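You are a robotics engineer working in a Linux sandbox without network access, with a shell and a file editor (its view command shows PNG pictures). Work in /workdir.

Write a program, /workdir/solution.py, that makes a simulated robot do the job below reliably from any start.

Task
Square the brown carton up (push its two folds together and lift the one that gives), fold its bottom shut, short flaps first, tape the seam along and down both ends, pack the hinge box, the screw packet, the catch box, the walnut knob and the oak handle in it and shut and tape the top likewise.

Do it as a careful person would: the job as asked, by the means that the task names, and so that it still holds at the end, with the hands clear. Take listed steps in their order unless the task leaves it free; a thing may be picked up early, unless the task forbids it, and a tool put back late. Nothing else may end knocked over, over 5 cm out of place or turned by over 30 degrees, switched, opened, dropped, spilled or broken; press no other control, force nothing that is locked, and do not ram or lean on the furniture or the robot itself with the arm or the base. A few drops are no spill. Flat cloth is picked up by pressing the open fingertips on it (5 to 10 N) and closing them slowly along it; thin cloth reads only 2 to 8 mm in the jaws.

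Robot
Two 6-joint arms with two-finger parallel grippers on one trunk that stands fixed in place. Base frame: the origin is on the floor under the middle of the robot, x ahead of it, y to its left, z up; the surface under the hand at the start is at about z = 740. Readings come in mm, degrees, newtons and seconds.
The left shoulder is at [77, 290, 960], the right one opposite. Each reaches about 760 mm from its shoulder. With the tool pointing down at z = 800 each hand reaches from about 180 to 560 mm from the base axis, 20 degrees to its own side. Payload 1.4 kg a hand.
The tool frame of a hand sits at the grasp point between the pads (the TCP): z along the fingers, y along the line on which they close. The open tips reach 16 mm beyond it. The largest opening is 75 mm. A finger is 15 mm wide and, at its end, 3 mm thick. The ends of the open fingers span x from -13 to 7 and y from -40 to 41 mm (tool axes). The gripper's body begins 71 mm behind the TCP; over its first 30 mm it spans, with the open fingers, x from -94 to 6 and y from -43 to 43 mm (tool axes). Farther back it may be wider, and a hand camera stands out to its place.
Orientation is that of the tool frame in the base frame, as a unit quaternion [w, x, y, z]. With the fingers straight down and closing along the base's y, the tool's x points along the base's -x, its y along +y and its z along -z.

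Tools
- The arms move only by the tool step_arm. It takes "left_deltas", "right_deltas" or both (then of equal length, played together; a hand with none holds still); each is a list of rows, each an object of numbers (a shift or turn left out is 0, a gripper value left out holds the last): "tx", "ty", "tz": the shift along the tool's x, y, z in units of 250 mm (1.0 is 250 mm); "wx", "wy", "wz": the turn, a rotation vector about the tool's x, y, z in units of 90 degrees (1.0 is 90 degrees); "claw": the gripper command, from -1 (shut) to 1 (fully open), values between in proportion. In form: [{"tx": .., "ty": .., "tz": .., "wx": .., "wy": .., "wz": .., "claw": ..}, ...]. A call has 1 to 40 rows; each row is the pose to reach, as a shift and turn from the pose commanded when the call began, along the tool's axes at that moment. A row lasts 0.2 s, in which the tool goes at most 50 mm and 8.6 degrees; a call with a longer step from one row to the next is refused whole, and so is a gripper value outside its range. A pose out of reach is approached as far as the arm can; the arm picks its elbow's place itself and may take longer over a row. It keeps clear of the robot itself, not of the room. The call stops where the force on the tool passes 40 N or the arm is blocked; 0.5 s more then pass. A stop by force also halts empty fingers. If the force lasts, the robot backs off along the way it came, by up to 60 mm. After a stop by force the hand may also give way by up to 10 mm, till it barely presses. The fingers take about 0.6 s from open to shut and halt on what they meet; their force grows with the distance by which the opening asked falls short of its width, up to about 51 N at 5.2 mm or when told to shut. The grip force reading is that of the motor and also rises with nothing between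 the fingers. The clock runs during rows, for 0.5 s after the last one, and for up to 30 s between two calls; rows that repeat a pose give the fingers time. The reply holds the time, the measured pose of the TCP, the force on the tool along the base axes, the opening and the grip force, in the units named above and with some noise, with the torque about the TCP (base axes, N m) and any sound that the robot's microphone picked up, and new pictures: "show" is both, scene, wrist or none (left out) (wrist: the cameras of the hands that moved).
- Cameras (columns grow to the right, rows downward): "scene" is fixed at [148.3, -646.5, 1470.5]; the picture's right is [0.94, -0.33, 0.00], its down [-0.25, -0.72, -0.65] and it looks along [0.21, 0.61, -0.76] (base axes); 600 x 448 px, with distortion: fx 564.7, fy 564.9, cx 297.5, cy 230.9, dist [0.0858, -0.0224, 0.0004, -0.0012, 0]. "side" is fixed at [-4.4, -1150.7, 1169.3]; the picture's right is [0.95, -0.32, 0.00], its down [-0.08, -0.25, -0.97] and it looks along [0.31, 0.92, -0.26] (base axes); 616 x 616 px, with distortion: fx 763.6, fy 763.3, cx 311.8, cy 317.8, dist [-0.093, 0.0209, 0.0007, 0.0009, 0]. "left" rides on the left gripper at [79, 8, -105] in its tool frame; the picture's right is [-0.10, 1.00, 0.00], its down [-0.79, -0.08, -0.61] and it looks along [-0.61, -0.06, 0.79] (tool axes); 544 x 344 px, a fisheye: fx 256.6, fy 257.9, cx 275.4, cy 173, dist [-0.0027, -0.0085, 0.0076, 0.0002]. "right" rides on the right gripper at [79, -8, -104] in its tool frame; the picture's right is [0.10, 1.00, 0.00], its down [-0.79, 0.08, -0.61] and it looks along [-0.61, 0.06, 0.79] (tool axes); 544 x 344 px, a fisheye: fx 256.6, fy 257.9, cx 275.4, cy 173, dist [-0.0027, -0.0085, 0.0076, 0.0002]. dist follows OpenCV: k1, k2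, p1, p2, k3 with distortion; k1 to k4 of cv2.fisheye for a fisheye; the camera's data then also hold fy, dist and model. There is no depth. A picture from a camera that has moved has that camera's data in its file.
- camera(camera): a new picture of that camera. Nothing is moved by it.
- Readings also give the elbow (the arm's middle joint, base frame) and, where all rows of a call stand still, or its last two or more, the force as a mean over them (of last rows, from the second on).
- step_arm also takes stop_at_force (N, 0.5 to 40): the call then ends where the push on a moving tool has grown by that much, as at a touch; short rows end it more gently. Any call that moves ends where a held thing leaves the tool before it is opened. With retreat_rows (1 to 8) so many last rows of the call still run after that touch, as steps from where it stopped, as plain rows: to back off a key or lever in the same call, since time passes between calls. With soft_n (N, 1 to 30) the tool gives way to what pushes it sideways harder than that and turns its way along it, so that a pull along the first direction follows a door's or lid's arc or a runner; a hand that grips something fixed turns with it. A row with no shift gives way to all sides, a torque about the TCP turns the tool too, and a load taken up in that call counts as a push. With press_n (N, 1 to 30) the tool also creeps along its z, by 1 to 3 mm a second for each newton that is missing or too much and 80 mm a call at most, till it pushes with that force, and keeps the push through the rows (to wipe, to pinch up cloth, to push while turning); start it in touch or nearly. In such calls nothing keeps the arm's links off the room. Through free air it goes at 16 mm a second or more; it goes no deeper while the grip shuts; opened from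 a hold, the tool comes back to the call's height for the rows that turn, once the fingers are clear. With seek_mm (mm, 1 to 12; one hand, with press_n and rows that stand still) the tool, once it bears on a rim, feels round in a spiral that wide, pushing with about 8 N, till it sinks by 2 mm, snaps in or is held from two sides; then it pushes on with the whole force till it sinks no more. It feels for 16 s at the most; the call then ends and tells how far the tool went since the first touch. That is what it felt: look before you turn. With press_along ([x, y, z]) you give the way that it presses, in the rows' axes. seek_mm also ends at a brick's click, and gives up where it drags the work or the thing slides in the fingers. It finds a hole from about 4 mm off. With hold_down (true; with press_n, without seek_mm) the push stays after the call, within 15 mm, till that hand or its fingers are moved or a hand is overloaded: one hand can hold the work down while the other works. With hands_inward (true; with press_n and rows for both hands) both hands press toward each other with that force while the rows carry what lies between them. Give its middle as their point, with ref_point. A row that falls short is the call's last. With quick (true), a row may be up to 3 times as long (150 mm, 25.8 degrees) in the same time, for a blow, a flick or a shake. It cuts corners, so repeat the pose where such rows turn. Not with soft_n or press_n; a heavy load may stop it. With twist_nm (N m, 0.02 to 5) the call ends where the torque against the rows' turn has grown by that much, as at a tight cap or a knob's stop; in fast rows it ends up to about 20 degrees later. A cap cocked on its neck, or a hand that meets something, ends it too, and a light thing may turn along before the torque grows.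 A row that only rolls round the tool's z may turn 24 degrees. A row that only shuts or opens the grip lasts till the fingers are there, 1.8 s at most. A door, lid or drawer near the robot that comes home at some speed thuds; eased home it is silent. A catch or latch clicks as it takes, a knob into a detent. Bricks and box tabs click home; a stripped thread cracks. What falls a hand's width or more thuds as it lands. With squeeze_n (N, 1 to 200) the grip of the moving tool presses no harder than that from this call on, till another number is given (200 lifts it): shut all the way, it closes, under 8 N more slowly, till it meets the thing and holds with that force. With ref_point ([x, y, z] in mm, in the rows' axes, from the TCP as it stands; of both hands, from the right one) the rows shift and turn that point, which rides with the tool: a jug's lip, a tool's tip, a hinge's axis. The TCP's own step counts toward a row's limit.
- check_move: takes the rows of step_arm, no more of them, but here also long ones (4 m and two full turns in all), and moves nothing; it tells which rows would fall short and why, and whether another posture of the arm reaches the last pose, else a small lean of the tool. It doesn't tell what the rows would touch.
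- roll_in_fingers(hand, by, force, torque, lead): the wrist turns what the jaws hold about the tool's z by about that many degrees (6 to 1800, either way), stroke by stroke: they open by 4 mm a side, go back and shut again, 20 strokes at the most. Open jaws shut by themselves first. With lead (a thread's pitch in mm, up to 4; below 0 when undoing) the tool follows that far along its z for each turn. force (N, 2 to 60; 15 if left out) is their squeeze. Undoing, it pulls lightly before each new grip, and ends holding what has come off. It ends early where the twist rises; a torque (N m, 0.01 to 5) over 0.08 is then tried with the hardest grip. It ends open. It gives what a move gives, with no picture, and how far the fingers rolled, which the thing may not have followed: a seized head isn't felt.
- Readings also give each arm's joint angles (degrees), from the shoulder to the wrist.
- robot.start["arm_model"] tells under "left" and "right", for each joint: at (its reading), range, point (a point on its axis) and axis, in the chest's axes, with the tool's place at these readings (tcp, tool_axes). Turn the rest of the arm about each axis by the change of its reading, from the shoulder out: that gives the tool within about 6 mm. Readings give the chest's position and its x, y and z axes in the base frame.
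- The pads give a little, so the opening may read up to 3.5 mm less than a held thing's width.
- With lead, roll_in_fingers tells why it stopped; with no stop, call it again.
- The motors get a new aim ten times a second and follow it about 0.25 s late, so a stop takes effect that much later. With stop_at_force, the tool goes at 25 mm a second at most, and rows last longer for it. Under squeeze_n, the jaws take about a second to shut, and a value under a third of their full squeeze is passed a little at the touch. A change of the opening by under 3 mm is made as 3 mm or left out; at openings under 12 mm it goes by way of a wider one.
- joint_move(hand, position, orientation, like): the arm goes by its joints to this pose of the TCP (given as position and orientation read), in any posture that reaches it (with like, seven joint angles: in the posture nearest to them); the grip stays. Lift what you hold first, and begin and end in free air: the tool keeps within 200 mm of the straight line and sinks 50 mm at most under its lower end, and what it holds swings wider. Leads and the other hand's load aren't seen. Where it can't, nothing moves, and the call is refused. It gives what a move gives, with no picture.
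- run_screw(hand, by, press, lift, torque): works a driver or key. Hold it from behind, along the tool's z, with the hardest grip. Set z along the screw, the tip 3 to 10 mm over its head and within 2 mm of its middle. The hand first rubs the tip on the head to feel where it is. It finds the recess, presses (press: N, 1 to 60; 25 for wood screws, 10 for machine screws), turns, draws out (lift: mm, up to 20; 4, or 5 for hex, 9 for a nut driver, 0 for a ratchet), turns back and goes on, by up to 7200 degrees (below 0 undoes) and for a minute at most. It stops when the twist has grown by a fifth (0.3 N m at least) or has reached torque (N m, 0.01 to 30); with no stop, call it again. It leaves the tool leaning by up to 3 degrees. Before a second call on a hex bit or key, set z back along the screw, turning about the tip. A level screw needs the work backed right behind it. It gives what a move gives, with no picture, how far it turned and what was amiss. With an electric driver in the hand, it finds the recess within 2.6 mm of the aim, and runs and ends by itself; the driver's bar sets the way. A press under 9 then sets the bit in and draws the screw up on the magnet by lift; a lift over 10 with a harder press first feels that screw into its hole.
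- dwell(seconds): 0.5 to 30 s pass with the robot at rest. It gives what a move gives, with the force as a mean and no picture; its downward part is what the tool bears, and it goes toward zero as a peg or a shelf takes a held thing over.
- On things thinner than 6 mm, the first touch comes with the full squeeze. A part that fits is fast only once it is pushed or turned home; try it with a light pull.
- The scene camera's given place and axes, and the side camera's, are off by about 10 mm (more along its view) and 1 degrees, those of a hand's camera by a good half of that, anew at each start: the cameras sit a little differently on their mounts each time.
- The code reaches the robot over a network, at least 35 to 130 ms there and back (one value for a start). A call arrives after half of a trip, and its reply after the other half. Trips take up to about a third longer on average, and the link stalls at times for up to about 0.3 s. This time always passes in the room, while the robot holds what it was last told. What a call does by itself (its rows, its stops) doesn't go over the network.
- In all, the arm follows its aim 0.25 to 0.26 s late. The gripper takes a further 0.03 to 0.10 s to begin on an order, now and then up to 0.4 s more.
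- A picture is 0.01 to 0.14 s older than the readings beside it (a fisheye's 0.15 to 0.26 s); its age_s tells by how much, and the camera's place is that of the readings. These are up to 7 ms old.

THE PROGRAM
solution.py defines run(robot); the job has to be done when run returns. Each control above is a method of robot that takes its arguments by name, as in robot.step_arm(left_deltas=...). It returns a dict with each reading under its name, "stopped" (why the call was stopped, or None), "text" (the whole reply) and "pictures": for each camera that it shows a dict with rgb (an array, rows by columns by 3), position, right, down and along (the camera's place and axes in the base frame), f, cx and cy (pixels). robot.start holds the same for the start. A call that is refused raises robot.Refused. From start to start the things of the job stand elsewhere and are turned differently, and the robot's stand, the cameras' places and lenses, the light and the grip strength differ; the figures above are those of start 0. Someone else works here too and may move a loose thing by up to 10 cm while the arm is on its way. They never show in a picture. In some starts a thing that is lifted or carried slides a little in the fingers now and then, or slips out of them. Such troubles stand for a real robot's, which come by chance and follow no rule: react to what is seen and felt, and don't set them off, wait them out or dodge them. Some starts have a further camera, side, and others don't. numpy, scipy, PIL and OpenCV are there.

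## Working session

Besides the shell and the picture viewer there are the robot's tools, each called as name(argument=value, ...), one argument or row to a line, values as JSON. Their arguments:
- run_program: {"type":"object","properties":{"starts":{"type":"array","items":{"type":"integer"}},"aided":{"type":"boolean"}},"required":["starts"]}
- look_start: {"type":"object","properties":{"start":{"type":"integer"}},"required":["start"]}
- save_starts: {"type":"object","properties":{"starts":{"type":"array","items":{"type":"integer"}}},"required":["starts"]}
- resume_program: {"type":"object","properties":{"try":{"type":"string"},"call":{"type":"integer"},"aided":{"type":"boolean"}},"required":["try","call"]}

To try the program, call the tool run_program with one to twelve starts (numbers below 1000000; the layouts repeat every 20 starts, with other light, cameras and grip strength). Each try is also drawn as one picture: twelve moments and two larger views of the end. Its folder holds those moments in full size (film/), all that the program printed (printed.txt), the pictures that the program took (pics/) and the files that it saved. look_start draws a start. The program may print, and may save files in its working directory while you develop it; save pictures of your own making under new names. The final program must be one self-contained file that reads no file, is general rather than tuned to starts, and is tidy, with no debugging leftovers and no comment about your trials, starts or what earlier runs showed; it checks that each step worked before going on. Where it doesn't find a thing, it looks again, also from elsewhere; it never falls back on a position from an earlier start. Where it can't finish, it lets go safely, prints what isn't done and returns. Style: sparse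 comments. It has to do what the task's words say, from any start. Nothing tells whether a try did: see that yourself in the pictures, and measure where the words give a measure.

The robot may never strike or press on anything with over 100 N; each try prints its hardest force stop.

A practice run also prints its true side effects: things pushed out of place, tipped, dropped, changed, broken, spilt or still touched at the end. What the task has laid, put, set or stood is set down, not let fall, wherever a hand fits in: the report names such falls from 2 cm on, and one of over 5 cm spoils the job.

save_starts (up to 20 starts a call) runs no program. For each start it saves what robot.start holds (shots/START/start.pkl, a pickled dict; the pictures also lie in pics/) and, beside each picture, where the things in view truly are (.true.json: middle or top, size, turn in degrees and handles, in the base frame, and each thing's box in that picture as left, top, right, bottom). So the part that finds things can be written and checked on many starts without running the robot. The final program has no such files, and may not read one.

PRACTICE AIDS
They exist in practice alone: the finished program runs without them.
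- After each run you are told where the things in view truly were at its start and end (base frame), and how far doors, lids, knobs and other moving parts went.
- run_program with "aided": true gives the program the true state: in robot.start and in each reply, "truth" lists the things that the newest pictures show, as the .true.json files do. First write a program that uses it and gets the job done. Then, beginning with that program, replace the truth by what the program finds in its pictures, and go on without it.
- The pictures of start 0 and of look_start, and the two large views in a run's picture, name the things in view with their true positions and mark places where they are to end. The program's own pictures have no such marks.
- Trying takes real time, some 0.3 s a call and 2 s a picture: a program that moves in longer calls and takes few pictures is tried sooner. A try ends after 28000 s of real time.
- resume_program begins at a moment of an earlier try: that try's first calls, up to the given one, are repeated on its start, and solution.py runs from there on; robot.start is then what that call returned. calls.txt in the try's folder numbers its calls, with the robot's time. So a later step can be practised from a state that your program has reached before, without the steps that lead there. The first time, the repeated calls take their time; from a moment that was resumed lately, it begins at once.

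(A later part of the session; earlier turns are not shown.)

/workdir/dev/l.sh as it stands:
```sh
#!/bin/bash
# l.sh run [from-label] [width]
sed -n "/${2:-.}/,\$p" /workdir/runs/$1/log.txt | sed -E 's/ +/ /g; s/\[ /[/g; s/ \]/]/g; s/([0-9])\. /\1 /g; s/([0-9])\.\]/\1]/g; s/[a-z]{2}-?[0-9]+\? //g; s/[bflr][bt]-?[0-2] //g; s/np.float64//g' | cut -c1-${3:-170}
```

```bash
cd /workdir && cat src/80_job.py
```

```text
# ---------------------------------------------------------------- the job

NEAR_RISE = 32


def choose(options, spare, enough=12):
    """The first option with enough room to spare, else the roomiest."""
    best = None
    for option in options:
        room = spare(option)
        if room >= enough:
            return option, room
        if best is None or room > best[1]:
            best = option, room
    return best


class Job:
    def __init__(self, robot):
        self.rig = Rig(robot)
        self.survey = Survey(self.rig)
        self.gun_home = self.gun_grip = self.taken_at = None
        self.taped, self.freshly_taped = set(), False
        self.unpacked = list(FITTINGS)

    @property
    def box(self):
        return Box(*self.survey.box[:3], 0 if self.survey.form.lying else self.survey.form.rim)

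    def spare(self, paths, *touched, load=None, other=None, also=()):
        solids = [*self.rig.obstacles("table", *touched), solid(0 * Z, -2e3, 2e3, -2e3, 2e3, -500, -14), *also]
        return min(self.rig.ease(hand, aim, solids, load, other) for hand, path in paths.items() for aim in path)

    def approach(self, **aims):
        self.rig.travel(**aims)
        self.survey.confirm_carton()

    def first_look(self):
        self.survey.calibrate()
        self.survey.find_gun()
        self.survey.find_fittings()

    # ------------------------------------------------------------ where to work

    def room_to_work(self, box):
        """Room to spare in all that is still to be done to the box where it stands."""
        rig, load = self.rig, WORK_GRIP.load
        room = min(self.spare(both(box.short, (-35, 52, 20), (38, -36), (11, -36, 17)), "carton"),
                   self.spare(both(box.long, (90, 52), (23, 6)), "carton"))
        if room < -10:
            return room
        gun = [box.roll(WORK_GRIP, *step) for step in ((130, -45, 90), (-108, -46, NEAR_RISE), (-108, -46, 62))]
        sides = rim_of(placed(box, block(-95, 95, -65, 65, 20, 20)), 5)
        room = min(room, self.spare({"right": gun}, "carton", "gun", load=load),
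                   distances(sides, rig.obstacles("table", "carton", "board")).min() - 30,
                   distances(sides - 16 * Z, rig.obstacles("table", "carton")).min())
        for hold, step in ((box.straddle(5), (40, 17, 72)), (box.hold(90, 40), (-85, 14, 42)), (box.hold(20, 4), (-85, 14, 42))):
            beside = rig.spheres("right", rig.posture("right", box.roll(WORK_GRIP, *step)), 22, load)
            room = min(room, self.spare({"left": [hold]}, "carton", other=beside))
        if box.rim == UPRIGHT.rim and self.unpacked:
            room = min(room, self.spare({"left": [box.inside(58, -20, -58, 19), box.inside(-62, -20, -58, -6),
                                                  box.inside(-15, -15, 105, 20)]},
                                        "carton"))
        return room

    def workplace(self, form):
        spots = [Box(x, y, yaw, form.rim) for x in range(370, 460, 20) for y in range(-180, -10, 20) for yaw in (-44, -48)]
        box, room = choose(spots, self.room_to_work, np.inf)
        LOG("workplace", box, room)
        return box

    def cramped(self):
        room = self.room_to_work(self.box)
        LOG("room to work", room)
        return room < 4 and room < self.room_to_work(self.workplace(self.survey.form)) - 8

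    def move_box(self):
        self.carry(self.workplace(self.survey.form), self.survey.form.rim - 22)

    def carry(self, goal, height):
        self.bear(self.box._replace(rim=height), goal._replace(rim=height),
                  [(0, 25, 40), (0, 0, 15), (0, 0), (0, 0, 0, 6), (0, 12, 0, 6)],
                  [(0, 12, 0, 6), (0, -1, 0, 6), (0, 0), (0, 15, 40)])
        self.survey.find_box(self.survey.form, np.r_[goal[:3], self.survey.box[3:]])

    def bear(self, box, goal, taking, leaving):
        """Take the box by its end walls between both hands, bring it to a goal and leave it there."""
        stations = [Box(*between) for between in np.linspace(box, goal, 4)[1:-1]]
        steps = [*itertools.product([box], taking), *itertools.product(stations, leaving[:1]),
                 *itertools.product([goal], leaving)]
        stances = sorted(itertools.product((60, 75, 45, 30), range(-60, 61, 15)),
                         key=lambda stance: abs(stance[0] - 60) + abs(stance[1]))

        def core(place):
            return bounds(place, self.survey.form.shape(np.r_[place[:3], 0, np.maximum(self.survey.box[4:], 0)]), -12)

        def spare(hand, stance):
            return min(self.spare({hand: [place.end(hand, stance, *step)]}, "carton", also=[core(place)])
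                       for place, step in steps)

        chosen = {hand: choose(stances, functools.partial(spare, hand), 6)[0] for hand in HANDS}
        LOG("bear", *[(stance, round(spare(hand, stance))) for hand, stance in chosen.items()])
        first, *rest = ({hand: place.end(hand, chosen[hand], *step) for hand in HANDS} for place, step in steps)
        self.approach(**first)
        for aims in rest:
            self.rig.glide(step=7, **aims)

    # ------------------------------------------------------------ squaring up

    def room_to_square(self, flat, *without):
        left, right = Fold("left", flat), Fold("right", flat)
        poses = {"left": [left.outside(18, 0), left.outside(18, 50), left.squeeze(0, 28)],
                 "right": [right.outside(18, 0), right.outside(18, 50), right.squeeze(0, 28), right.squeeze(90, 5),
                           right.squeeze(138, 0, 6, 36, 108, 10)]}
        swept = rim_of(placed(flat, block(-125, 224, -114, 114, 4, 4)[4:5]), 8)
        room = distances(swept, self.rig.obstacles("table", "carton", *without)).min() - 5
        pinch = Box(*flat, 0).pinch(-20, -102, 132, 45, 35, 60)
        return room if room < 0 else min(room, self.spare(poses, "carton", *without),
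                                         self.spare({"left": [pinch, pinch.backed(50)]}, "carton") - 8)

    def place_flat(self):
        """Slide the flat carton between both hands to where they have room to square it."""
        rig, flat = self.rig, self.survey.find_flat()
        LOG("room to square", self.room_to_square(flat))
        if self.room_to_square(flat) >= 6:
            return
        spots = [vec(x, y, yaw) for x in range(360, 450, 20) for y in range(-190, -50, 20) for yaw in range(-104, -70, 8)]
        spots.sort(key=lambda spot: norm((spot - flat) * (1, 1, 2)))
        goal, room = choose(spots, self.room_to_square, 13)
        if room < 6 and room < choose(spots, lambda spot: self.room_to_square(spot, "gun"), 13)[1] - 3:
            self.shift_gun(self.survey.gun + 110 * heading(self.survey.wall[2])[0])
            goal, room = choose(spots, self.room_to_square, 13)
        LOG("flat goal", goal, room)
        stances = sorted(itertools.product((30, 15, 42, 0, -15), range(-45, 46, 15), (0, -40, 40, -80, 80)),
                         key=lambda stance: abs(stance[0] - 30) + abs(stance[1]) + abs(stance[2]))

        def spare(fold):
            return self.spare({fold.hand: [fold.outside(14, 0), fold.outside(14, 50),
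                                           fold._replace(flat=goal).outside(14, 0)]}, "carton")

        folds = [choose([Fold(hand, flat, 2, *stance) for stance in stances], spare, 10) for hand in HANDS]
        LOG("stances", [(*fold[3:], round(room)) for fold, room in folds])
        folds = self.reach_folds([fold for fold, _ in folds], 14)
        self.squeeze(folds, (0, 0), (0, 6))
        rig.glide(step=8, **{fold.hand: [fold._replace(flat=spot).squeeze(0, 6) for spot in np.linspace(flat, goal, 5)]
                             + [fold._replace(flat=goal).outside(*step) for step in ((8, 3), (14, 50))] for fold in folds})
        rig.room["carton"], self.survey.flat = [bounds(goal, flat_shape(goal))], goal
        self.survey.find_flat()

    def reach_folds(self, folds, gap):
        self.approach(**{fold.hand: fold.outside(gap, 50) for fold in folds})
        felt = self.rig.settle(**{fold.hand: fold.outside(gap, 4) for fold in folds})
        folds = [fold._replace(floor=felt[fold.hand].point[2] - TABLE) for fold in folds]
        LOG("floor", *[fold.floor for fold in folds], *self.rig.force.values(), *self.rig.opening.values())
        if max(fold.floor for fold in folds) > 10:
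            raise Failed("the fingertips did not reach the table beside the carton")
        self.rig.glide(step=5, **{fold.hand: fold.outside(gap - 4, 2 - SIDE[fold.hand]) for fold in folds})
        return folds

    def squeeze(self, folds, *steps):
        """Gives the way from the left fingertips to the right ones, in the carton's axes."""
        self.rig.glide(step=6, spin=2, **{fold.hand: [fold.squeeze(*step) for step in steps] for fold in folds})
        return (self.rig.where("right").point - self.rig.where("left").point) @ turn(Z, folds[0].flat[2])

    def lift_fold(self, folds, up):
        """Push the folds together, `up` mm over the table, and lift. Pushed off its crease, a fold stays locked."""
        before = self.squeeze(folds, (0, 0, up), (0, 10, up))
        PEEK("push", up, before, self.rig.where("right").point[2] - TABLE - folds[1].floor, *self.rig.force.values())
        for force, rise in ((18, 1), (25, 4), (30, 8)):
            if before[0] < 308:
                return False
            before = self.squeeze(folds, (0, force, up + rise))
            PEEK("push", force, before, *self.rig.force.values())
        rising = (0, 29, up + 13), (8, 22), (12, 19), (17, 16), (23, 14), (30, 12)
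        after = self.squeeze(folds, *rising)
        PEEK("thirty", norm(before) - norm(after), after, *self.rig.force.values())
        if 4 < norm(before) - norm(after) < 20:
            return True
        self.squeeze(folds, (15, 10), (0, 6))
        return False

    def unlock(self):
        for up in (4.5, 6.5, 2.5, 8, 5):
            self.place_flat()
            folds = self.reach_folds([Fold(hand, self.survey.flat) for hand in HANDS], 18)
            if self.lift_fold(folds, up):
                return folds
            self.back_off()
        raise Failed("the carton's fold did not give")

    def reach_under_fold(self):
        """Take up a carton that has sprung part of the way back."""
        flat = np.r_[self.box.at(HALF_WIDTH * heading(self.survey.box[3])[0][1], 0, 0)[:2], self.box.yaw]
        folds = self.reach_folds([Fold(hand, flat) for hand in HANDS], 18)
        self.squeeze(folds, *[(angle, angle / 5, 3, 0, 120) for angle in range(0, 40, 10)])
        return folds

    def square(self):
        """Raise the end wall, then bend it well past upright so that it springs back square."""
        rig = self.rig
        folds, radius = (self.reach_under_fold(), 120) if self.survey.form else (self.unlock(), 130)
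        left, right = folds
        self.survey.expect(SLEEVE, np.r_[left.flat, -5, np.zeros(4)])
        try:
            self.squeeze(folds, *[(angle, 410 / angle, 3, 0, radius) for angle in (40, 50, 60, 70, 80, 86)])
        except Failed:
            self.squeeze(folds, (40, 4), (20, 4), (0, 0), (0, 0, 3, 0, 150))
            raise
        self.squeeze(folds, *[(86, 4, 3, opening, radius, 1) for opening in (12, 24, 36)],
                     (88, 4, 3, 36, 120, 2), (92, 4, 3, 36, 108, 5), (100, 3, 4, 36, 106, 9))
        PEEK("cradle", rig.force["right"])
        rig.glide(step=25, left=[left.outside(25, 20), left.outside(60, 80), left._replace(across=-40).outside(125, 120)])
        rig.glide(step=6, right=[right.squeeze(angle, 0, 6, 36, 108, 10) for angle in (110, 120, 130, 138)])
        rig.wait(6)
        PEEK("over", rig.force["right"])
        rig.glide(step=8, right=[*(right.squeeze(angle, 0, 6, 36, 108, 3) for angle in range(130, 80, -10)),
                                 right.squeeze(76, 0, 18, 36, 112), right.aim(150, 190, opening=36)])
        self.survey.find_box()

    def back_off(self):
        rig = self.rig
        for hand in HANDS:
            here = rig.where(hand)
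            ways = [here.backed(back).moved(up * Z) for back, up in ((40, 45), (70, 0), (0, 50), (25, 0), (0, 0))]
            way = choose(ways, lambda aim: rig.ease(hand, aim, rig.room["body"], rig.load[hand], rig.other_arm(hand)), 0)[0]
            rig.glide(**{hand: [here, way]})

    # ------------------------------------------------------------ standing the box up and turning it over

    def upend(self):
        """Pinch the lying box's upper flap, lift till the box hangs from it, and set it down at the workplace."""
        form = INVERTED if self.survey.form == SLEEVE else UPRIGHT
        rig, goal = self.rig, self.workplace(form)
        height = form.rim + FLAP - 12

        def path(option):
            pitch, swing, along = option
            box, (skew, _, _, flap, _) = self.box, self.survey.box[3:]
            top, edge = 2 * HALF_WIDTH * heading(skew)[1], (FLAP - 12) * heading(flap)[0]
            grasp = box.pinch(along + top[0] / 2, -WALL / 2 - edge[0], top[1] + 2 - edge[1], pitch, swing, 60)
            along += top[0] / 2
            between, diagonal = Box(*np.mean([box, goal], axis=0)[:3], 0), vec(top[1], height - 2, 0)
            landing = [turn(Z, tilt) @ diagonal + vec(-top[1] / 2 - tilt / 2, -form.rim, 0) for tilt in (20, 13, 6, 0)]
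            return [grasp.backed(50), grasp, box.pinch(along, -77, norm(diagonal) - 30, 35, swing),
                    between.pinch(along, 10, norm(diagonal) + 14, 8, swing),
                    goal.pinch(along, landing[0][0], landing[0][1] + 18, 3, swing),
                    *(goal.pinch(along, across, up, 3, swing) for across, up, _ in landing)]

        options = list(itertools.product((55, 45), (35, 50), (-20, 0)))
        option, room = choose(options, lambda option: self.spare({"left": path(option)}, "carton"), 16)
        LOG("pinch", option, room)
        if room < 12:
            self.carry(self.lying_place(), 95)
            option, room = choose(options, lambda option: self.spare({"left": path(option)}, "carton"), 16)
        before, grasp, *way = path(option)
        self.survey.park("right")
        self.approach(left=before)
        rig.glide(left=grasp)
        rig.grip("left", 0, 25)
        PEEK("pinched", rig.opening["left"], rig.force["left"])
        if rig.opening["left"] < 1:
            raise Failed("the flap is not between the fingers")
        rig.load["left"] = Load(2.5)
        self.survey.expect(form, np.r_[goal[:3], self.survey.box[3:]])
        rig.glide(step=15, spin=4, left=way[:3])
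        PEEK("hang", rig.opening["left"], rig.force["left"])
        rig.glide(step=8, left=way[3:])
        PEEK("down", rig.opening["left"], rig.force["left"])
        rig.release("left", 50)
        rig.glide(step=20, left=way[-1]._replace(opening=50).backed(70))
        self.survey.find_box()

    def lying_place(self):
        """Where the lying box clears the placard and its flap is easy to pinch."""
        reach = self.survey.form.rim - WALL / 2
< truncated lines 278-358 >
...rig.grip("right", 60)
        rig.glide(step=20, right=grip.aim(state, 90, 60))
        self.survey.gun, rig.room["gun"] = state, gun_solids(state)

    def shift_gun(self, goal):
        """Lay the gun elsewhere, by a grip that suits both places. If it has to be held askew, it is slid nearer."""
        rig, survey = self.rig, self.survey

        def way(grip):
            change = np.r_[goal[:2] - survey.gun[:2], wrap(goal[2] - survey.gun[2]) * grip.firm]
            return [survey.gun + share * change for share in np.linspace(0, 1, 5)]

        def spare(grip):
            states = way(grip)
            return min(self.spare({"right": [grip.aim(state, up, 60) for state in states[::4] for up in (0, 90)]}, "gun"),
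                       self.spare({"right": [grip.aim(state, 30) for state in states[1:]]}, "gun", load=grip.load))

        grip, room = choose(FIRM_GRIPS, spare)
        if room < 0:
            grip, room = choose(SKEW_GRIPS + FIRM_GRIPS, spare, 5)
        LOG("shift", goal, room, (FIRM_GRIPS + SKEW_GRIPS).index(grip) if 0 else grip.axes[:, 2], grip.firm)
        self.take_gun(grip)
        states = way(grip)
        rig.glide(right=[grip.aim(state, 30 * grip.firm) for state in states])
        self.lay_gun(states[-1])
        if not grip.firm:
            survey.find_gun()

    def gun_place(self):
        """The nearest way for the gun to lie in which the wrist can take it as it tapes."""
        gun, solids = self.survey.gun, self.rig.obstacles("table", "gun")

        def spare(state):
            return min(self.spare({"right": [WORK_GRIP.aim(state, up, 60) for up in (0, 90)]}, "gun"),
                       (distances(placed(state, GUN_BALLS[:, :3]), solids) - GUN_BALLS[:, 3]).min() - 20)

        origins = [gun] if self.gun_home is None else [gun, np.r_[self.gun_home[:2], gun[2]]]
        states = [origin + change for origin in origins
                  for change in itertools.product((0, -30, -60, -90), (0, -25, 25), range(-180, 180, 5))]
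        goal, room = choose(sorted(states, key=lambda state: norm((state - gun) * (0.5, 0.5, 1))), spare, 18)
        return gun if spare(gun) > min(4, room - 8) else goal

    def hold_flaps_down(self):
        rig, box, angle = self.rig, self.box, min(self.survey.box[4::2])
        span = np.clip(2 * FLAP * (1 - heading(angle)[0][1]) + 24, 50, 75)
        steps = [(50, 0, span), (28, 4, 50), (15, 10, 44)] if angle < 70 else [(4, 0)]
        self.approach(left=box.straddle(80, 0, span))
        rig.glide(step=8, left=[box.straddle(*step) for step in (*steps, (5, 18))])
        if abs(box.local(rig.where("left").point)[2] - 4) > 14:
            raise Failed("the flaps do not lie flat under the fingers")

    def roll(self, *steps, step=8):
        return self.rig.glide(step=step, spin=4, right=[self.box.roll(WORK_GRIP, *values) for values in steps])

    def lay_tape(self):
        """Roll up the far end, along the seam and down the near end, then tilt the gun till its blade cuts."""
        rig, box, roll = self.rig, self.box, self.roll

        def peek(label):
            PEEK(label, box.local(rig.where("left").point), rig.force["left"],
                 box.local(rig.where("right", WORK_GRIP.local(ROLLER)).point), rig.force["right"])

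        rig.travel(right=box.roll(WORK_GRIP, 150, -20, 90, across=-30))
        for push in (-6, -8, -10):
            roll((130, -46, 90), step=15)
            roll((110, -46, 90, push))
            peek("press")
            if "rip" in roll((110, -5, 88, push)):
                break
        else:
            raise Failed("the tape's end did not stick")
        roll((106, 10, 84, -4), (99, 19, 80, -2, 2), (87, 18, 76, -2, 8), (50, 17, 72, -3, 12))
        rig.glide(step=25, left=[box.straddle(3, along=-68), box.straddle(30, along=-75, across=20),
                                 box.hold(110, 40, along=-40, swing=25), box.hold(90, 40)])
        roll((0, 15, 60, -3, 10), (-40, 15, 50, -3, 10), (-75, 15, 42, -3, 10), step=10)
        rig.glide(step=10, left=[box.hold(20, 25), box.hold(20, 4, 16)])
        peek("end")
        roll((-95, 12, 38, -2, 6), step=6)
        for along in range(-104, -150, -5):
            roll((along, 5, 35, 0, 2), step=6)
            LOG("edge", along, box.local(rig.where("right", WORK_GRIP.local(ROLLER)).point))
            if box.local(rig.where("right", WORK_GRIP.local(ROLLER)).point)[2] < 6:
                break
        roll((-108, -8, 34, 0, 4), (-108, -12, NEAR_RISE, 4, 3), (-108, -14, NEAR_RISE, 7, 2),
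             (-108, -46, NEAR_RISE, 7, 2), step=6)
        peek("down")
        heard = roll((-108, -46, 48, 6, 2), (-108, -46, 62, 6, 2))
        for rise in (67, 72, 77):
            if "snap" not in heard:
                heard = roll((-108, -48, rise, 6, 3))
        self.survey.box[4:], self.freshly_taped = 90, True
        roll((-140, -44, 55))
        rig.glide(step=25, left=[box.hold(30, 30), box.hold(150, 80, along=-10, swing=25)])
        roll((-130, 50, 60), (60, 50, 70, 0, 0, -80), step=25)

    def tape(self):
        rig, survey = self.rig, self.survey
        self.take_gun(WORK_GRIP)
        rig.glide(step=15, right=WORK_GRIP.aim(survey.gun, 90))
        self.hold_flaps_down()
        self.lay_tape()
        rig.travel(right=WORK_GRIP.aim(survey.gun, 90))
        self.lay_gun(survey.gun)

    def smooth_end(self):
        """Wipe a loose end of tape down the near wall while the other hand backs the box."""
        box, stance = self.box, (60, 0)
        self.approach(left=box.end("left", stance, 0, 60, 10), right=box.end("right", stance, -10, 10, 45))
        self.rig.glide(step=8, right=[box.end("right", stance, -10, -25, gap) for gap in (20, 0)])
        strokes = (15, 6, 0), (-8, 6, 0), (-10, 0, 3), (-55, 0, 3), (-55, 0, 0), (-30, 40, 0)
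        self.rig.glide(step=6, left=[box.end("left", stance, 0, *stroke) for stroke in strokes],
                       right=[box.end("right", stance, -10, -25, gap * (gap > 10), force) for _, gap, force in strokes])

    def check_tape(self):
        survey = self.survey
        survey.find_box()
        seam, near_end = survey.tape_seen(self.box)
        if seam and not near_end:
            self.smooth_end()
            survey.find_box()
            seam, near_end = survey.tape_seen(self.box)
        if seam and near_end and min(survey.box[4:]) > 55:
            self.taped.add(survey.form)
            survey.box[4:] = 90
        self.freshly_taped = False

    # ------------------------------------------------------------ packing

    def grasp_of(self, fitting, state):
        """The fingertips' aim, and how far the jaws have to be turned off the fitting's sides to reach it."""
        length, width, height = fitting.size
        az = azimuth(placed(state, 0 * Z) - SHOULDER["left"])
        yaws = (az, az - 40, az + 40) if length == width else (state[2], state[2] + 180)

        def aim(option):
            yaw, tilt, sway, askew = option
            point = placed(state, (state[3] + max(height - 15, height / 3)) * Z)
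            point -= (not askew) * max(0, length / 2 - 32) * heading(yaw)[0]
            return Aim(point, turn(heading(yaw + askew)[0], sway) @ lean(yaw + askew, tilt),
                       min(width + 26 - abs(sway) / 4 + abs(askew), 75))

        options = sorted(itertools.product(yaws, range(-12, 61, 8), range(-18, 19, 6), range(-28, 29, 14)), key=lambda option:
                         abs(vec(wrap(option[0] - az), option[1] - 12, *option[2:])) @ (0.05, 1, 3, 10))
        option, room = choose(options, lambda option: self.spare(
            {"left": [aim(option), aim(option).backed(45).moved(25 * Z)]}, fitting.name, "board"), 8)
        LOG("grasp", fitting.name, vec(*option), room)
        return aim(option), option[3]

    def find_next(self):
        """A fitting that fell from over the open box and is nowhere round it lies inside."""
        fitting = self.unpacked[0]
        self.survey.park("right")
        if found := self.survey.find_again(fitting):
            self.unpacked[0] = found
        elif (abs(self.box.local(self.survey.last_seen[fitting.name])[:2]) < (HALF_LENGTH + 30, HALF_WIDTH + 30)).all():
            self.unpacked.pop(0)

    def pick(self, fitting):
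        """Take a fitting up and give its corners in tool axes. One that is held askew is only turned where it lies."""
        rig, survey, (_, width, height) = self.rig, self.survey, fitting.size
        state = survey.fittings.pop(fitting)
        rig.travel(left=self.grasp_of(fitting, state)[0].backed(45).moved(25 * Z)._replace(opening=75))
        state = survey.confirm_fitting(fitting, state)
        grasp, askew = self.grasp_of(fitting, state)
        rig.glide(left=[grasp.backed(35), grasp])
        held = rig.grip("left", 0, 15)
        LOG("held", held, rig.force["left"])
        if not min(width, height) - 8 < held < max(width, height) + 8 + abs(askew):
            raise Failed(f"the {fitting.name} is not between the fingers")
        if askew:
            az = azimuth(grasp.point - SHOULDER["left"])
            angle = wrap(az + 90 - azimuth(grasp.axes[:, 1]))
            turned = grasp._replace(axes=turn(Z, angle) @ grasp.axes, opening=0).moved(-12 * heading(az)[0])
            rig.glide(left=[grasp._replace(opening=0).moved(6 * Z), turned.moved(6 * Z), turned])
            rig.release("left", grasp.opening)
            rig.glide(left=rig.last["left"].backed(45).moved(25 * Z))
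            return None
        del rig.room[fitting.name]
        corners = (fitting.shape(state).reshape(-1, 3) - grasp.tcp) @ grasp.axes
        cover = np.array([[x * (fitting.size[0] - width) / 2, 0, 15, width / 2 + 8] for x in (-1, 0, 1)])
        rig.load["left"], self.taken_at = Load(held, 1, 15 * Z, cover), grasp._replace(opening=0)
        rig.glide(step=20, left=self.taken_at.backed(30).moved(50 * Z))
        return corners

    def pack(self):
        rig, box, fitting = self.rig, self.box, self.unpacked[0]
        sway = np.clip(fitting.along / 4, -12, 15)

        def inside(*place):
            return choose([box.inside(*place, sway + more) for more in range(40)],
                          lambda aim: rig.ease("left", aim, rig.room["body"]), 20)[0]

        self.survey.park("right")
        if (corners := self.pick(fitting)) is None:
            return
        slot = vec(fitting.along, -20, fitting.base + 8 - box.rim)
        place = slot + 20 * Z
        for _ in range(2):
            aim = inside(*place)
            spots = box.local(aim.point + corners @ aim.axes.T)
            place += slot - (spots[:, 0].mean(), slot[1], spots[:, 2].min())
        way = [inside(-15, -15, 112), inside(0.3 * place[0] - 5, -17, 45), aim.moved(box.at(*place) - aim.point + 40 * Z)]
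        self.approach(left=way[0])
        try:
            rig.glide(step=15, left=way[1:])
            for down in (16, 24, 30, 35, 40):
                rig.glide(step=5, left=way[2].moved(-down * Z))
                LOG("lower", down, box.local(rig.where("left", 0 * Z).point) - place, rig.force["left"])
                if rig.force["left"][2] > 6:
                    break
            rig.release("left", rig.opening["left"] + 10)
        except Slipped:
            pass
        finally:
            rig.glide(step=20, left=[aim._replace(opening=rig.asked["left"]) for aim in way[::-1]])
        self.unpacked.remove(fitting)
        self.taken_at = None
        self.survey.find_box()
        LOG(*[WHERE(f.name) for f in FITTINGS[:5 - len(self.unpacked)]])

    # ------------------------------------------------------------ the whole job

    def next_step(self):
        """What the things' state, as last seen, calls for: a name and an action."""
        survey = self.survey
        if "board" not in self.rig.room:
            return "look round", self.first_look
        if survey.lost:
            return "find the carton again", self.recover
        if survey.form is None or survey.form == SLEEVE and survey.box[3] < -22:
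            return "square the carton", self.square
        end = "top" if INVERTED in self.taped else "bottom"
        if self.freshly_taped:
            return f"check the {end} tape", self.check_tape
        if survey.form.lying:
            return f"turn the {end} up", self.upend
        if survey.form == INVERTED and end == "top":
            return "tip the carton over", self.tip_over
        if survey.form in self.taped:
            if norm(survey.gun[:2] - self.gun_home[:2]) > 20 or abs(wrap(survey.gun[2] - self.gun_home[2])) > 10:
                return "put the tape gun back", functools.partial(self.shift_gun, self.gun_home)
            return None
        if self.cramped():
            return f"make room at the {end}", self.move_box
        if end == "top" and self.unpacked:
            fitting = self.unpacked[0]
            if fitting not in survey.fittings:
                return f"find the {fitting.name}", self.find_next
            return f"pack the {fitting.name}", self.pack
        if min(survey.box[5::2]) < 40:
            return f"fold the short {end} flaps", self.fold_short_flaps
        if min(survey.box[4::2]) < 33:
            return f"fold the long {end} flaps", self.fold_long_flaps
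        if (place := self.gun_place()) is not survey.gun:
            return "turn the tape gun", functools.partial(self.shift_gun, place)
        return f"tape the {end}", self.tape

    def let_go(self):
        """Put back whatever is held and draw the hands back."""
        rig, taken_at = self.rig, self.taken_at
        if rig.load["right"]:
            self.back_off()
            self.survey.park("left")
            rig.travel(right=self.gun_grip.aim(self.survey.gun, 90))
            self.lay_gun(self.survey.gun)
        if taken_at and rig.load["left"]:
            rig.travel(left=taken_at.backed(30).moved(50 * Z))
            rig.glide(step=8, left=taken_at)
        if taken_at:
            self.survey.last_seen[self.unpacked[0].name], self.taken_at = placed(rig.where("left").point, 0 * Z), None
        for hand in HANDS:
            if rig.load[hand] or rig.opening[hand] > rig.asked[hand] + 1.5:
                rig.release(hand, min(rig.opening[hand] + 20, 75))
        self.back_off()

    def recover(self):
        self.let_go()
        self.survey.identify()
        if "gun" not in self.rig.room:
            self.survey.find_gun()

    def work(self):
        survey, tries = self.survey, collections.Counter()
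        while step := self.next_step():
            name, action = step
            tries[name] += 1
            if tries[name] > (15 if survey.lost else 5):
                raise Failed(f"could not {name}")
            MARK(self, name)
            before = {survey.form: survey.box}
            try:
                action()
            except Failed as failure:
                FAIL(name, failure)
                survey.lost = survey.lost or {**before, survey.form: survey.box}
        for hand in HANDS:
            survey.park(hand)
```

```bash
cd /workdir && sed -n 274,362p src/80_job.py; cat src/70_moves.py
```

```text
    def lying_place(self):
        """Where the lying box clears the placard and its flap is easy to pinch."""
        reach = self.survey.form.rim - WALL / 2

        def spare(box):
            corners = np.array([box.at(along, reach, 0) for along in (-95, 0, 95)])
            return min(self.spare({"left": [box.pinch(0, -102, 132, 45, 35, 60).backed(50)]}, "carton"),
                       distances(corners, self.rig.room["placard"]).min())

        return choose([Box(x, -110, -88, 0) for x in range(420, 350, -10)], spare, 30)[0]

    def tip_over(self):
        """Lift the taped box by two off-centre points, so that it swings onto its side."""
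        goal = self.lying_place()
        self.bear(self.box._replace(rim=0), goal,
                  [(-38, 123, 40), (-38, 100, 18), (-38, 100), (-38, 100, 0, 6), (0, 154, 0, 6)],
                  [(-16, 154, 0, 6), (-16, 103, 0, 6), (-16, 103), (-16, 120, 40)])
        self.survey.find_box(ON_ITS_SIDE, np.r_[goal[:3], np.zeros(5)])

    # ------------------------------------------------------------ flaps

    def fold_short_flaps(self):
        """Fold both in at once, and crease them by closing the jaws on wall and flap."""
        rig, box = self.rig, self.box
        self.approach(left=box.short("left", -50, 100, 20), right=box.short("right", -45, 52, 20, across=-110))
        rig.glide(step=20, **both(box.short, (-38, 52, 20)))
        PEEK("ready", *rig.force.values())
        rig.glide(step=10, **both(box.short, (0, 48, 30, 2), (20, 42, 50, 5, 2), (35, 30, 65, 3, 5), (42, 8, 75, 0, 6),
                                  (40, -15, 75, -2, 5), (38, -36, 75, -4, 4)))
        PEEK("in", *rig.force.values())
        closest, squeeze = ((11, -36, 17), 200) if self.survey.form == INVERTED else ((21, -36, 24), 24)
        rig.glide(rest=3, squeeze=squeeze, **both(box.short, (39, -36, 45), (26, -36, 32), closest))
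        rig.wait(6)
        PEEK("pliers", *rig.force.values(), *rig.opening.values())
        rig.glide(rest=3, **both(box.short, (42, -34)))
        rig.glide(**both(box.short, (38, 26, 70), (-30, 40, 20)))
        rig.glide(step=25, left=box.short("left", -50, 100, 20), right=box.short("right", -45, 45, 20, across=-130))
        self.survey.box[[5, 7]] = 90
        self.survey.find_box()

    def fold_long_flaps(self):
        """Both at once, so that the box stays put; one that is folded already is held flat for the other."""
        rig, box = self.rig, self.box
        folded = {"left": self.survey.box[6] > 33, "right": self.survey.box[4] > 33}
        paths = both(box.long, (95, 50), (68, 52, 1), (58, 51, 5, 1), (50, 48, 6, 2), (40, 44, 6, 4), (33, 39, 5, 6),
                     (27, 28, 4, 8), (24, 18, 2, 10), (23, 6, 0, 12))
        self.approach(left=box.long("left", 115, 60), right=box.long("right", 130, 60))
        for first in sorted(set(folded.values()), reverse=True):
            rig.glide(step=8, **{hand: paths[hand] for hand in HANDS if folded[hand] == first})
        rig.wait(6)
        PEEK("pressed", *[box.local(rig.where(hand).point) for hand in HANDS], *rig.force.values())
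        rig.glide(step=15, **both(box.long, (45, 55), (100, 75)))
        self.survey.box[[4, 6]] = 50
        self.survey.find_box()
        if max(self.survey.box[4::2]) < 33:
            self.fold_short_flaps()

    # ------------------------------------------------------------ the tape gun

    def take_gun(self, grip):
        rig, survey = self.rig, self.survey
        for _ in range(4):
            before = survey.gun
            rig.travel(right=grip.aim(before, 90, 60))
            if not survey.match_gun([rig.look("right")], before, 24):
                survey.find_gun()
            elif norm(survey.gun[:2] - before[:2]) < 12:
                break
        rig.glide(step=15, right=[grip.aim(survey.gun, up, 60) for up in (50, 0)])
        if not 17 < rig.grip("right", 0, 200 if grip.firm else 10) < (27 if grip.firm else 42):
            raise Failed("the gun's handle is not between the fingers")
        LOG("gun held", rig.opening["right"], rig.force["right"])
        if self.gun_home is None:
            self.gun_home = survey.gun
        rig.load["right"], self.gun_grip = grip.load, grip
        del rig.room["gun"]

    def lay_gun(self, state):
        rig, grip = self.rig, self.gun_grip
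        rig.glide(step=8, right=[grip.aim(state, 15 * grip.firm), grip.aim(state, 1)])
        rig.load["right"] = None
        rig.glide(right=grip.aim(state, 1))
        LOG("gun laid", rig.force["right"])
        rig.grip("right", 60)
        rig.glide(step=20, right=grip.aim(state, 90, 60))
        self.survey.gun, rig.room["gun"] = state, gun_solids(state)

    def shift_gun(self, goal):


# ---------------------------------------------------------------- hand poses about the carton

SIDE = {"left": 1, "right": -1}


class Fold(NamedTuple):
    """A hand at its fold of the flat carton: where it feels the table, and its stance."""

    hand: str
    flat: np.ndarray
    floor: float = 2
    tilt: float = 42
    swing: float = 0
    across: float = 0

    def aim(self, along, up, push=0 * Z, opening=0, steeper=0):
        side = SIDE[self.hand]
        R = lean(self.flat[2] + 90 - 90 * side, self.tilt - steeper, -90 * side) @ turn(Y, -self.swing)
        lower_tip = placed(self.flat, vec(along, self.across, self.floor + up))
        return Aim(lower_tip + R[:, 1] * np.sign(R[2, 1]) * opening / 2, R, opening, push)

    def outside(self, gap, up):
        return self.aim(65 - SIDE[self.hand] * (160 + gap), up)

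    def squeeze(self, angle, force, up=3, opening=0, radius=130, down=0):
        """The left hand stops its fold while the right one pushes toward it, the end wall raised by `angle`."""
        c, s, _ = heading(angle)[0]
        line = vec(189 + 130 * c, 0, 130 * s)
        push = turn(Z, self.flat[2]) @ line * force / norm(line)
        if self.hand == "left":
            return self.aim(-95, 0, push * (1, 1, 0) - (2 + force / 4) * Z)
        return self.aim(95 + radius * c, up + radius * s, -push - down * Z, opening, np.interp(angle, (90, 140), (0, 22)))


class Box(NamedTuple):
    """The box with its worked end up. Its length runs from the left hand's end to the right hand's."""

    x: float
    y: float
    yaw: float
    rim: float

    def at(self, along, across, up):
        return placed(self, vec(along, across, self.rim + up))

    def way(self, along, across, up):
        return turn(Z, self.yaw) @ vec(along, across, up)

    def local(self, point):
        return (point - self.at(0, 0, 0)) @ turn(Z, self.yaw)

    def pinch(self, along, across, up, pitch, swing, opening=0):
        R = turn(Z, self.yaw + 90) @ turn(Y, -pitch) @ turn(X, -swing) @ lean(0, 0, 90)
        return Aim(self.at(along, across, up), R, opening, at=0 * Z)

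    def end(self, hand, stance, across, up, gap=0, force=0):
        """The shut fingertips against the hand's end wall."""
        point = self.at(-SIDE[hand] * (HALF_LENGTH + 1 + gap), across, up)
        az, (tilt, swing) = azimuth(point - SHOULDER[hand]), stance
        az += -22 if hand == "left" else np.clip(wrap(self.yaw + 180 - az), -68, 68)
        return Aim(point, lean(az + swing, tilt), 0, self.way(SIDE[hand] * force, 0, 0))

    def short(self, hand, inside, up, opening=75, inward=0, down=0, across=0):
        """The leading finger `inside` mm in from the hand's end wall, the jaws closing along the box."""
        side = SIDE[hand]
        R = turn(self.way(0, 1, 0), -25) @ lean(self.yaw + 90, 10) if hand == "left" else lean(self.yaw + 90, 17)
        middle = self.at(side * (inside - 92.5), across - 16, up - 4) + side * opening / 2 * R[:, 1]
        return Aim(middle, R, opening, self.way(side * inward, 0, -down))

    def long(self, hand, across, up, inward=0, down=0):
        R, opening = (lean(self.yaw - 44, 58), 0) if hand == "left" else (lean(self.yaw + 90, 58), 75)
        return Aim(self.at(0, SIDE[hand] * across, up), R, opening, self.way(0, -SIDE[hand] * inward, -down))

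    def straddle(self, up, down=0, opening=40, along=-62, across=0):
        return Aim(self.at(along, across, up), lean(self.yaw, 48), opening, -down * Z)

    def hold(self, across, up, down=0, along=45, swing=43):
        return Aim(self.at(along, across, up), lean(self.yaw - swing, 58), 0, -down * Z)

    def roll(self, grip, along, up, rise, push=0, down=0, across=0):
        """The gun's roller at a place on the seam, its handle raised by `rise` degrees from the way it tapes."""
        gun = turn(Z, self.yaw) @ turn(Y, rise) @ turn(X, 90)
        return Aim(self.at(along, across, up), gun @ grip.axes, 0, self.way(push, 0, -down), grip.local(ROLLER))

    def inside(self, along, across, up, sway, opening=0):
        return Aim(self.at(along, across, up), turn(self.way(0, 1, 0), -sway) @ lean(self.yaw + 90, 12), opening,
                   at=0 * Z)


def both(pose, *steps):
    return {hand: [pose(hand, *step) for step in steps] for hand in HANDS}


class GunGrip(NamedTuple):
    """The tool's place and axes about the lying gun's foot."""

    point: np.ndarray
    axes: np.ndarray
    firm: bool = True

    def local(self, points):
        return (points - self.point) @ self.axes

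    def aim(self, state, up=0, opening=0):
        return Aim(placed(state, self.point + up * Z), turn(Z, state[2]) @ self.axes, opening, at=0 * Z)

    @property
    def load(self):
        return Load(22, 4.5 * self.firm, self.local(vec(20, 0, 29)), np.c_[self.local(GUN_BALLS[:, :3]), GUN_BALLS[:, 3]])


GUN_BALLS = np.array([[-135, -17, 29, 20], [-100, -17, 29, 20], [30, -10, 29, 30], [30, 34, 29, 30], [52, 12, 29, 30],
                      [8, 12, 29, 30], [90, -30, 29, 28], [128, -42, 29, 28]])
ROLLER = vec(138, -50, 29)
WORK_GRIP = GunGrip(vec(-58, -17, 25), lean(0, 16, 180))
FIRM_GRIPS = [*(GunGrip(vec(-51, -17, 33), lean(0, tilt)) for tilt in (15, 25, 35, 45, 5)),
              *(GunGrip(vec(-60, -17, 30), lean(0, tilt, 180)) for tilt in (15, 0, -20))]
SKEW_GRIPS = [GunGrip(vec(-100, -17, 33), turn(X, sway) @ grip.axes, False)
              for sway in (15, -15, 28, -28, 38, -38) for grip in FIRM_GRIPS]
```

```bash
cd /workdir && dev/l.sh 075_start25 "tape the bottom" 200 | head -90
```

```text
172 ## tape the bottom 718
175 gun [518.1 -488.2 36] 0.58 0.64 | [522, -480, 769] 37 t0
177 gun held 21.80 [1.9 -0.1 2.6]
182 still there 0.79 0.73
188 press [-60 -5.1 6.8] [0 1.2 19.6] [107.3 0.9 -47.1] [4.8 -4.5 -3.5] | C[321, -195, 854] y-45 t90 bb91 fb91 lb100 rb101 lw88 
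189 > heard: rip
190 > heard: rip
192 > heard: snap
194 end [6.1 31 -46.7] [1.8 -1.1 1] [-80.2 -9.2 -3.1] [4.4 -3.1 -0.7] | C[246, -33, 854] y-26 t90 bb91 fb91 lb100 rb100 lw88 rw88 
196 edge -104 [-87.5 -9.7 13.6]
197 edge -109 [-87.5 -11.2 15.5]
198 edge -114 [-88.8 -12.7 18.9]
199 edge -119 [-90.2 -14.9 22.4]
200 edge -124 [-92 -16.6 25.6]
201 edge -129 [-93.6 -19.3 28.3]
202 edge -134 [-95 -20.6 31.3]
203 edge -139 [-96.2 -21.7 33.4]
204 edge -144 [-98.8 -23.6 36.5]
205 edge -149 [-100.3 -24.4 39.1]
207 down [2 31.2 -48.4] [-0.9 1 -0.2] [-71.1 -24.4 -25.5] [-0.6 -0.7 -3.3] | C[255, -22, 854] y-21 t90 bb91 fb91 lb100 rb100 lw88 rw88 
217 gun laid [-0.8 -0.8 1.6]
219 ## check the bottom tape 1056
224 box [257.7 -11.9 -27.2 -1.3 90 90 15.9 90] 0.30 | [288.5 62] -15.0 | C[269, -2, 854] y-15 t90 bb91 fb91 lb100 rb100 lw88 rw88 
233 box [260.4 -13.6 -27.9 -1.9 90 90 3.9 90] 0.23 | [288.5 62] -15.0 | C[269, -2, 854] y-15 t90 bb91 fb91 lb100 rb100 lw88 rw88 
233 FAILED check the bottom tape the carton does not rest as it should [('check_tape', 1761), ('find_box', 1086)]
234 failed [[-0.6, 2.3, -0.9], [0.02, 0.0, 0.0], [0.9, 0.0, 0.1], [0.0, 0.0, -0.04]] | C[269, -2, 854] y-15 t90 bb91 fb91 lb100 rb100 lw88 rw88 
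234 ## find the carton again 1095
245 identify (162, False, array([276., 25., -16., -4., 90., 90., 14., 90]), 0.29) | [288.5 62] -15.0 | C[269, -2, 854] y-15 t90 bb91 fb91 lb100 rb100 lw88 rw88 
245 FAILED find the carton again the carton was not found [('recover', 1923), ('identify', 1037)]
246 failed [[-0.7, 3.7, -1.8], [-0.01, -0.02, -0.04], [-0.2, -0.4, 0.1], [0.01, 0.02, 0.02]] | C[269, -2, 854] y-15 t90 bb91 fb91 lb100 rb100 lw88 rw88 
246 ## find the carton again 1127
257 identify (162, False, array([254., -39., -16., -7., 90., 90., -14., 50]), 0.3) | [288.5 62] -15.0 | C[269, -2, 854] y-15 t90 bb91 fb91 lb100 rb100 lw88 rw88 
257 FAILED find the carton again the carton was not found [('recover', 1923), ('identify', 1037)]
258 failed [[-1.0, 0.7, 0.2], [0.0, -0.01, 0.0], [-1.0, -1.9, -0.8], [0.05, 0.02, 0.0]] | C[269, -2, 854] y-15 t90 bb91 fb91 lb100 rb100 lw88 rw88 
258 ## find the carton again 1161
269 identify (162, False, array([252., -41., -17., -5., 90., 90., -15., 90]), 0.27) | [288.5 62] -15.0 | C[269, -2, 854] y-15 t90 bb91 fb91 lb100 rb100 lw88 rw88 
269 FAILED find the carton again the carton was not found [('recover', 1923), ('identify', 1037)]
270 failed [[-1.2, 0.6, -0.3], [0.04, 0.0, 0.01], [0.0, 0.1, 0.2], [0.0, 0.0, 0.03]] | C[269, -2, 854] y-15 t90 bb91 fb91 lb100 rb100 lw88 rw88 
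270 ## find the carton again 1197
281 identify (162, False, array([254., -38., -14., -9., 90., 90., -12., 90]), 0.27) | [288.5 62] -15.0 | C[269, -2, 854] y-15 t90 bb91 fb91 lb100 rb100 lw88 rw88 
281 FAILED find the carton again the carton was not found [('recover', 1923), ('identify', 1037)]
282 failed [[-0.5, 1.6, 0.3], [0.01, 0.01, 0.0], [-0.7, -0.9, -0.7], [0.02, 0.0, 0.03]] | C[269, -2, 854] y-15 t90 bb91 fb91 lb100 rb100 lw88 rw88 
282 ## find the carton again 1231
293 identify (162, False, array([253., -40., -15., -8., 90., 90., -12., 90]), 0.26) | [288.5 62] -15.0 | C[269, -2, 854] y-15 t90 bb91 fb91 lb100 rb100 lw88 rw88 
293 FAILED find the carton again the carton was not found [('recover', 1923), ('identify', 1037)]
294 failed [[1.6, -1.0, 0.6], [-0.01, 0.02, -0.02], [0.1, 0.8, -0.4], [-0.03, 0.02, -0.01]] | C[269, -2, 854] y-15 t90 bb91 fb91 lb100 rb100 lw88 rw88 
294 ## find the carton again 1264
305 identify (162, False, array([254., -38., -15., -8., 90., 90., -12., 90]), 0.25) | [288.5 62] -15.0 | C[269, -2, 854] y-15 t90 bb91 fb91 lb100 rb100 lw88 rw88 
305 FAILED find the carton again the carton was not found [('recover', 1923), ('identify', 1037)]
306 failed [[-1.4, 0.4, -1.2], [-0.01, -0.01, 0.0], [0.2, -0.2, 0.7], [0.03, -0.02, -0.02]] | C[269, -2, 854] y-15 t90 bb91 fb91 lb100 rb100 lw88 rw88 
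306 ## find the carton again 1296
317 identify (162, False, array([255., -33., -15., -8., 90., 90., -7., 90]), 0.26) | [288.5 62] -15.0 | C[269, -2, 854] y-15 t90 bb91 fb91 lb100 rb100 lw88 rw88 
317 FAILED find the carton again the carton was not found [('recover', 1923), ('identify', 1037)]
318 failed [[0.7, -0.9, 0.4], [0.01, 0.0, -0.03], [1.6, 0.3, 0.2], [-0.03, -0.01, 0.04]] | C[269, -2, 854] y-15 t90 bb91 fb91 lb100 rb100 lw88 rw88 
318 ## find the carton again 1330
329 identify (162, False, array([253., -39., -15., -8., 90., 90., -13., 90]), 0.27) | [288.5 62] -15.0 | C[269, -2, 854] y-15 t90 bb91 fb91 lb100 rb100 lw88 rw88 
329 FAILED find the carton again the carton was not found [('recover', 1923), ('identify', 1037)]
330 failed [[-1.9, 1.0, -1.3], [0.01, -0.01, 0.01], [-1.5, -1.4, 0.4], [0.04, -0.03, 0.01]] | C[269, -2, 854] y-15 t90 bb91 fb91 lb100 rb100 lw88 rw88 
330 ## find the carton again 1369
341 identify (162, False, array([251., -45., -12., -11., 90., 90., 5., 90]), 0.24) | [288.5 62] -15.0 | C[269, -2, 854] y-15 t90 bb91 fb91 lb100 rb100 lw88 rw88 
341 FAILED find the carton again the carton was not found [('recover', 1923), ('identify', 1037)]
342 failed [[0.7, -1.2, 0.3], [-0.03, 0.0, 0.01], [0.2, -0.6, -0.4], [0.01, 0.03, 0.0]] | C[269, -2, 854] y-15 t90 bb91 fb91 lb100 rb100 lw88 rw88 
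342 ## find the carton again 1406
353 identify (162, False, array([254., -38., -16., -7., 90., 90., -11., 90]), 0.26) | [288.5 62] -15.0 | C[269, -2, 854] y-15 t90 bb91 fb91 lb100 rb100 lw88 rw88 
353 FAILED find the carton again the carton was not found [('recover', 1923), ('identify', 1037)]
354 failed [[0.6, 0.0, -1.1], [-0.03, 0.02, 0.01], [-1.2, -1.1, -1.1], [0.02, 0.01, 0.02]] | C[269, -2, 854] y-15 t90 bb91 fb91 lb100 rb100 lw88 rw88 
354 ## find the carton again 1446
365 identify (162, False, array([253., -40., -15., -8., 90., 90., -12., 90]), 0.26) | [288.5 62] -15.0 | C[269, -2, 854] y-15 t90 bb91 fb91 lb100 rb100 lw88 rw88 
365 FAILED find the carton again the carton was not found [('recover', 1923), ('identify', 1037)]
366 failed [[1.2, 0.1, 0.5], [-0.01, 0.02, -0.01], [-0.1, -0.1, 1.5], [0.03, 0.0, 0.02]] | C[269, -2, 854] y-15 t90 bb91 fb91 lb100 rb100 lw88 rw88 
366 ## find the carton again 1482
377 identify (162, False, array([250., -44., -23., -1., 90., 90., -15., 90]), 0.21) | [288.5 62] -15.0 | C[269, -2, 854] y-15 t90 bb91 fb91 lb100 rb100 lw88 rw88 
377 FAILED find the carton again the carton was not found [('recover', 1923), ('identify', 1037)]
378 failed [[-0.8, -0.1, 0.6], [-0.01, 0.02, 0.02], [-0.6, -1.9, -0.9], [0.0, 0.0, 0.03]] | C[269, -2, 854] y-15 t90 bb91 fb91 lb100 rb100 lw88 rw88 
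378 ## find the carton again 1524
389 identify (162, False, array([253., -37., -16., -8., 90., 90., -11., 90]), 0.27) | [288.5 62] -15.0 | C[269, -2, 854] y-15 t90 bb91 fb91 lb100 rb100 lw88 rw88 
389 FAILED find the carton again the carton was not found [('recover', 1923), ('identify', 1037)]
390 failed [[-0.4, -1.4, -0.5], [0.0, 0.0, 0.04], [0.6, 1.2, 1.2], [-0.01, 0.03, -0.01]] | C[269, -2, 854] y-15 t90 bb91 fb91 lb100 rb100 lw88 rw88 
390 ## find the carton again 1561
401 identify (162, False, array([254., -43., -8., -15., 90., 90., 7., 90]), 0.25) | [288.5 62] -15.0 | C[269, -2, 854] y-15 t90 bb91 fb91 lb100 rb100 lw88 rw88 
401 FAILED find the carton again the carton was not found [('recover', 1923), ('identify', 1037)]
402 failed [[-0.6, 0.9, -0.6], [-0.05, 0.0, 0.01], [-1.2, -0.6, -1.8], [0.01, 0.0, 0.03]] | C[269, -2, 854] y-15 t90 bb91 fb91 lb100 rb100 lw88 rw88 
402 FAILED END could not find the carton again [('work', 1933)]
403 failed [[-0.6, 0.9, -0.6], [-0.05, 0.0, 0.01], [-1.2, -0.6, -1.8], [0.01, 0.0, 0.03]] | C[269, -2, 854] y-15 t90 bb91 fb91 lb100 rb100 lw88 rw88 
```

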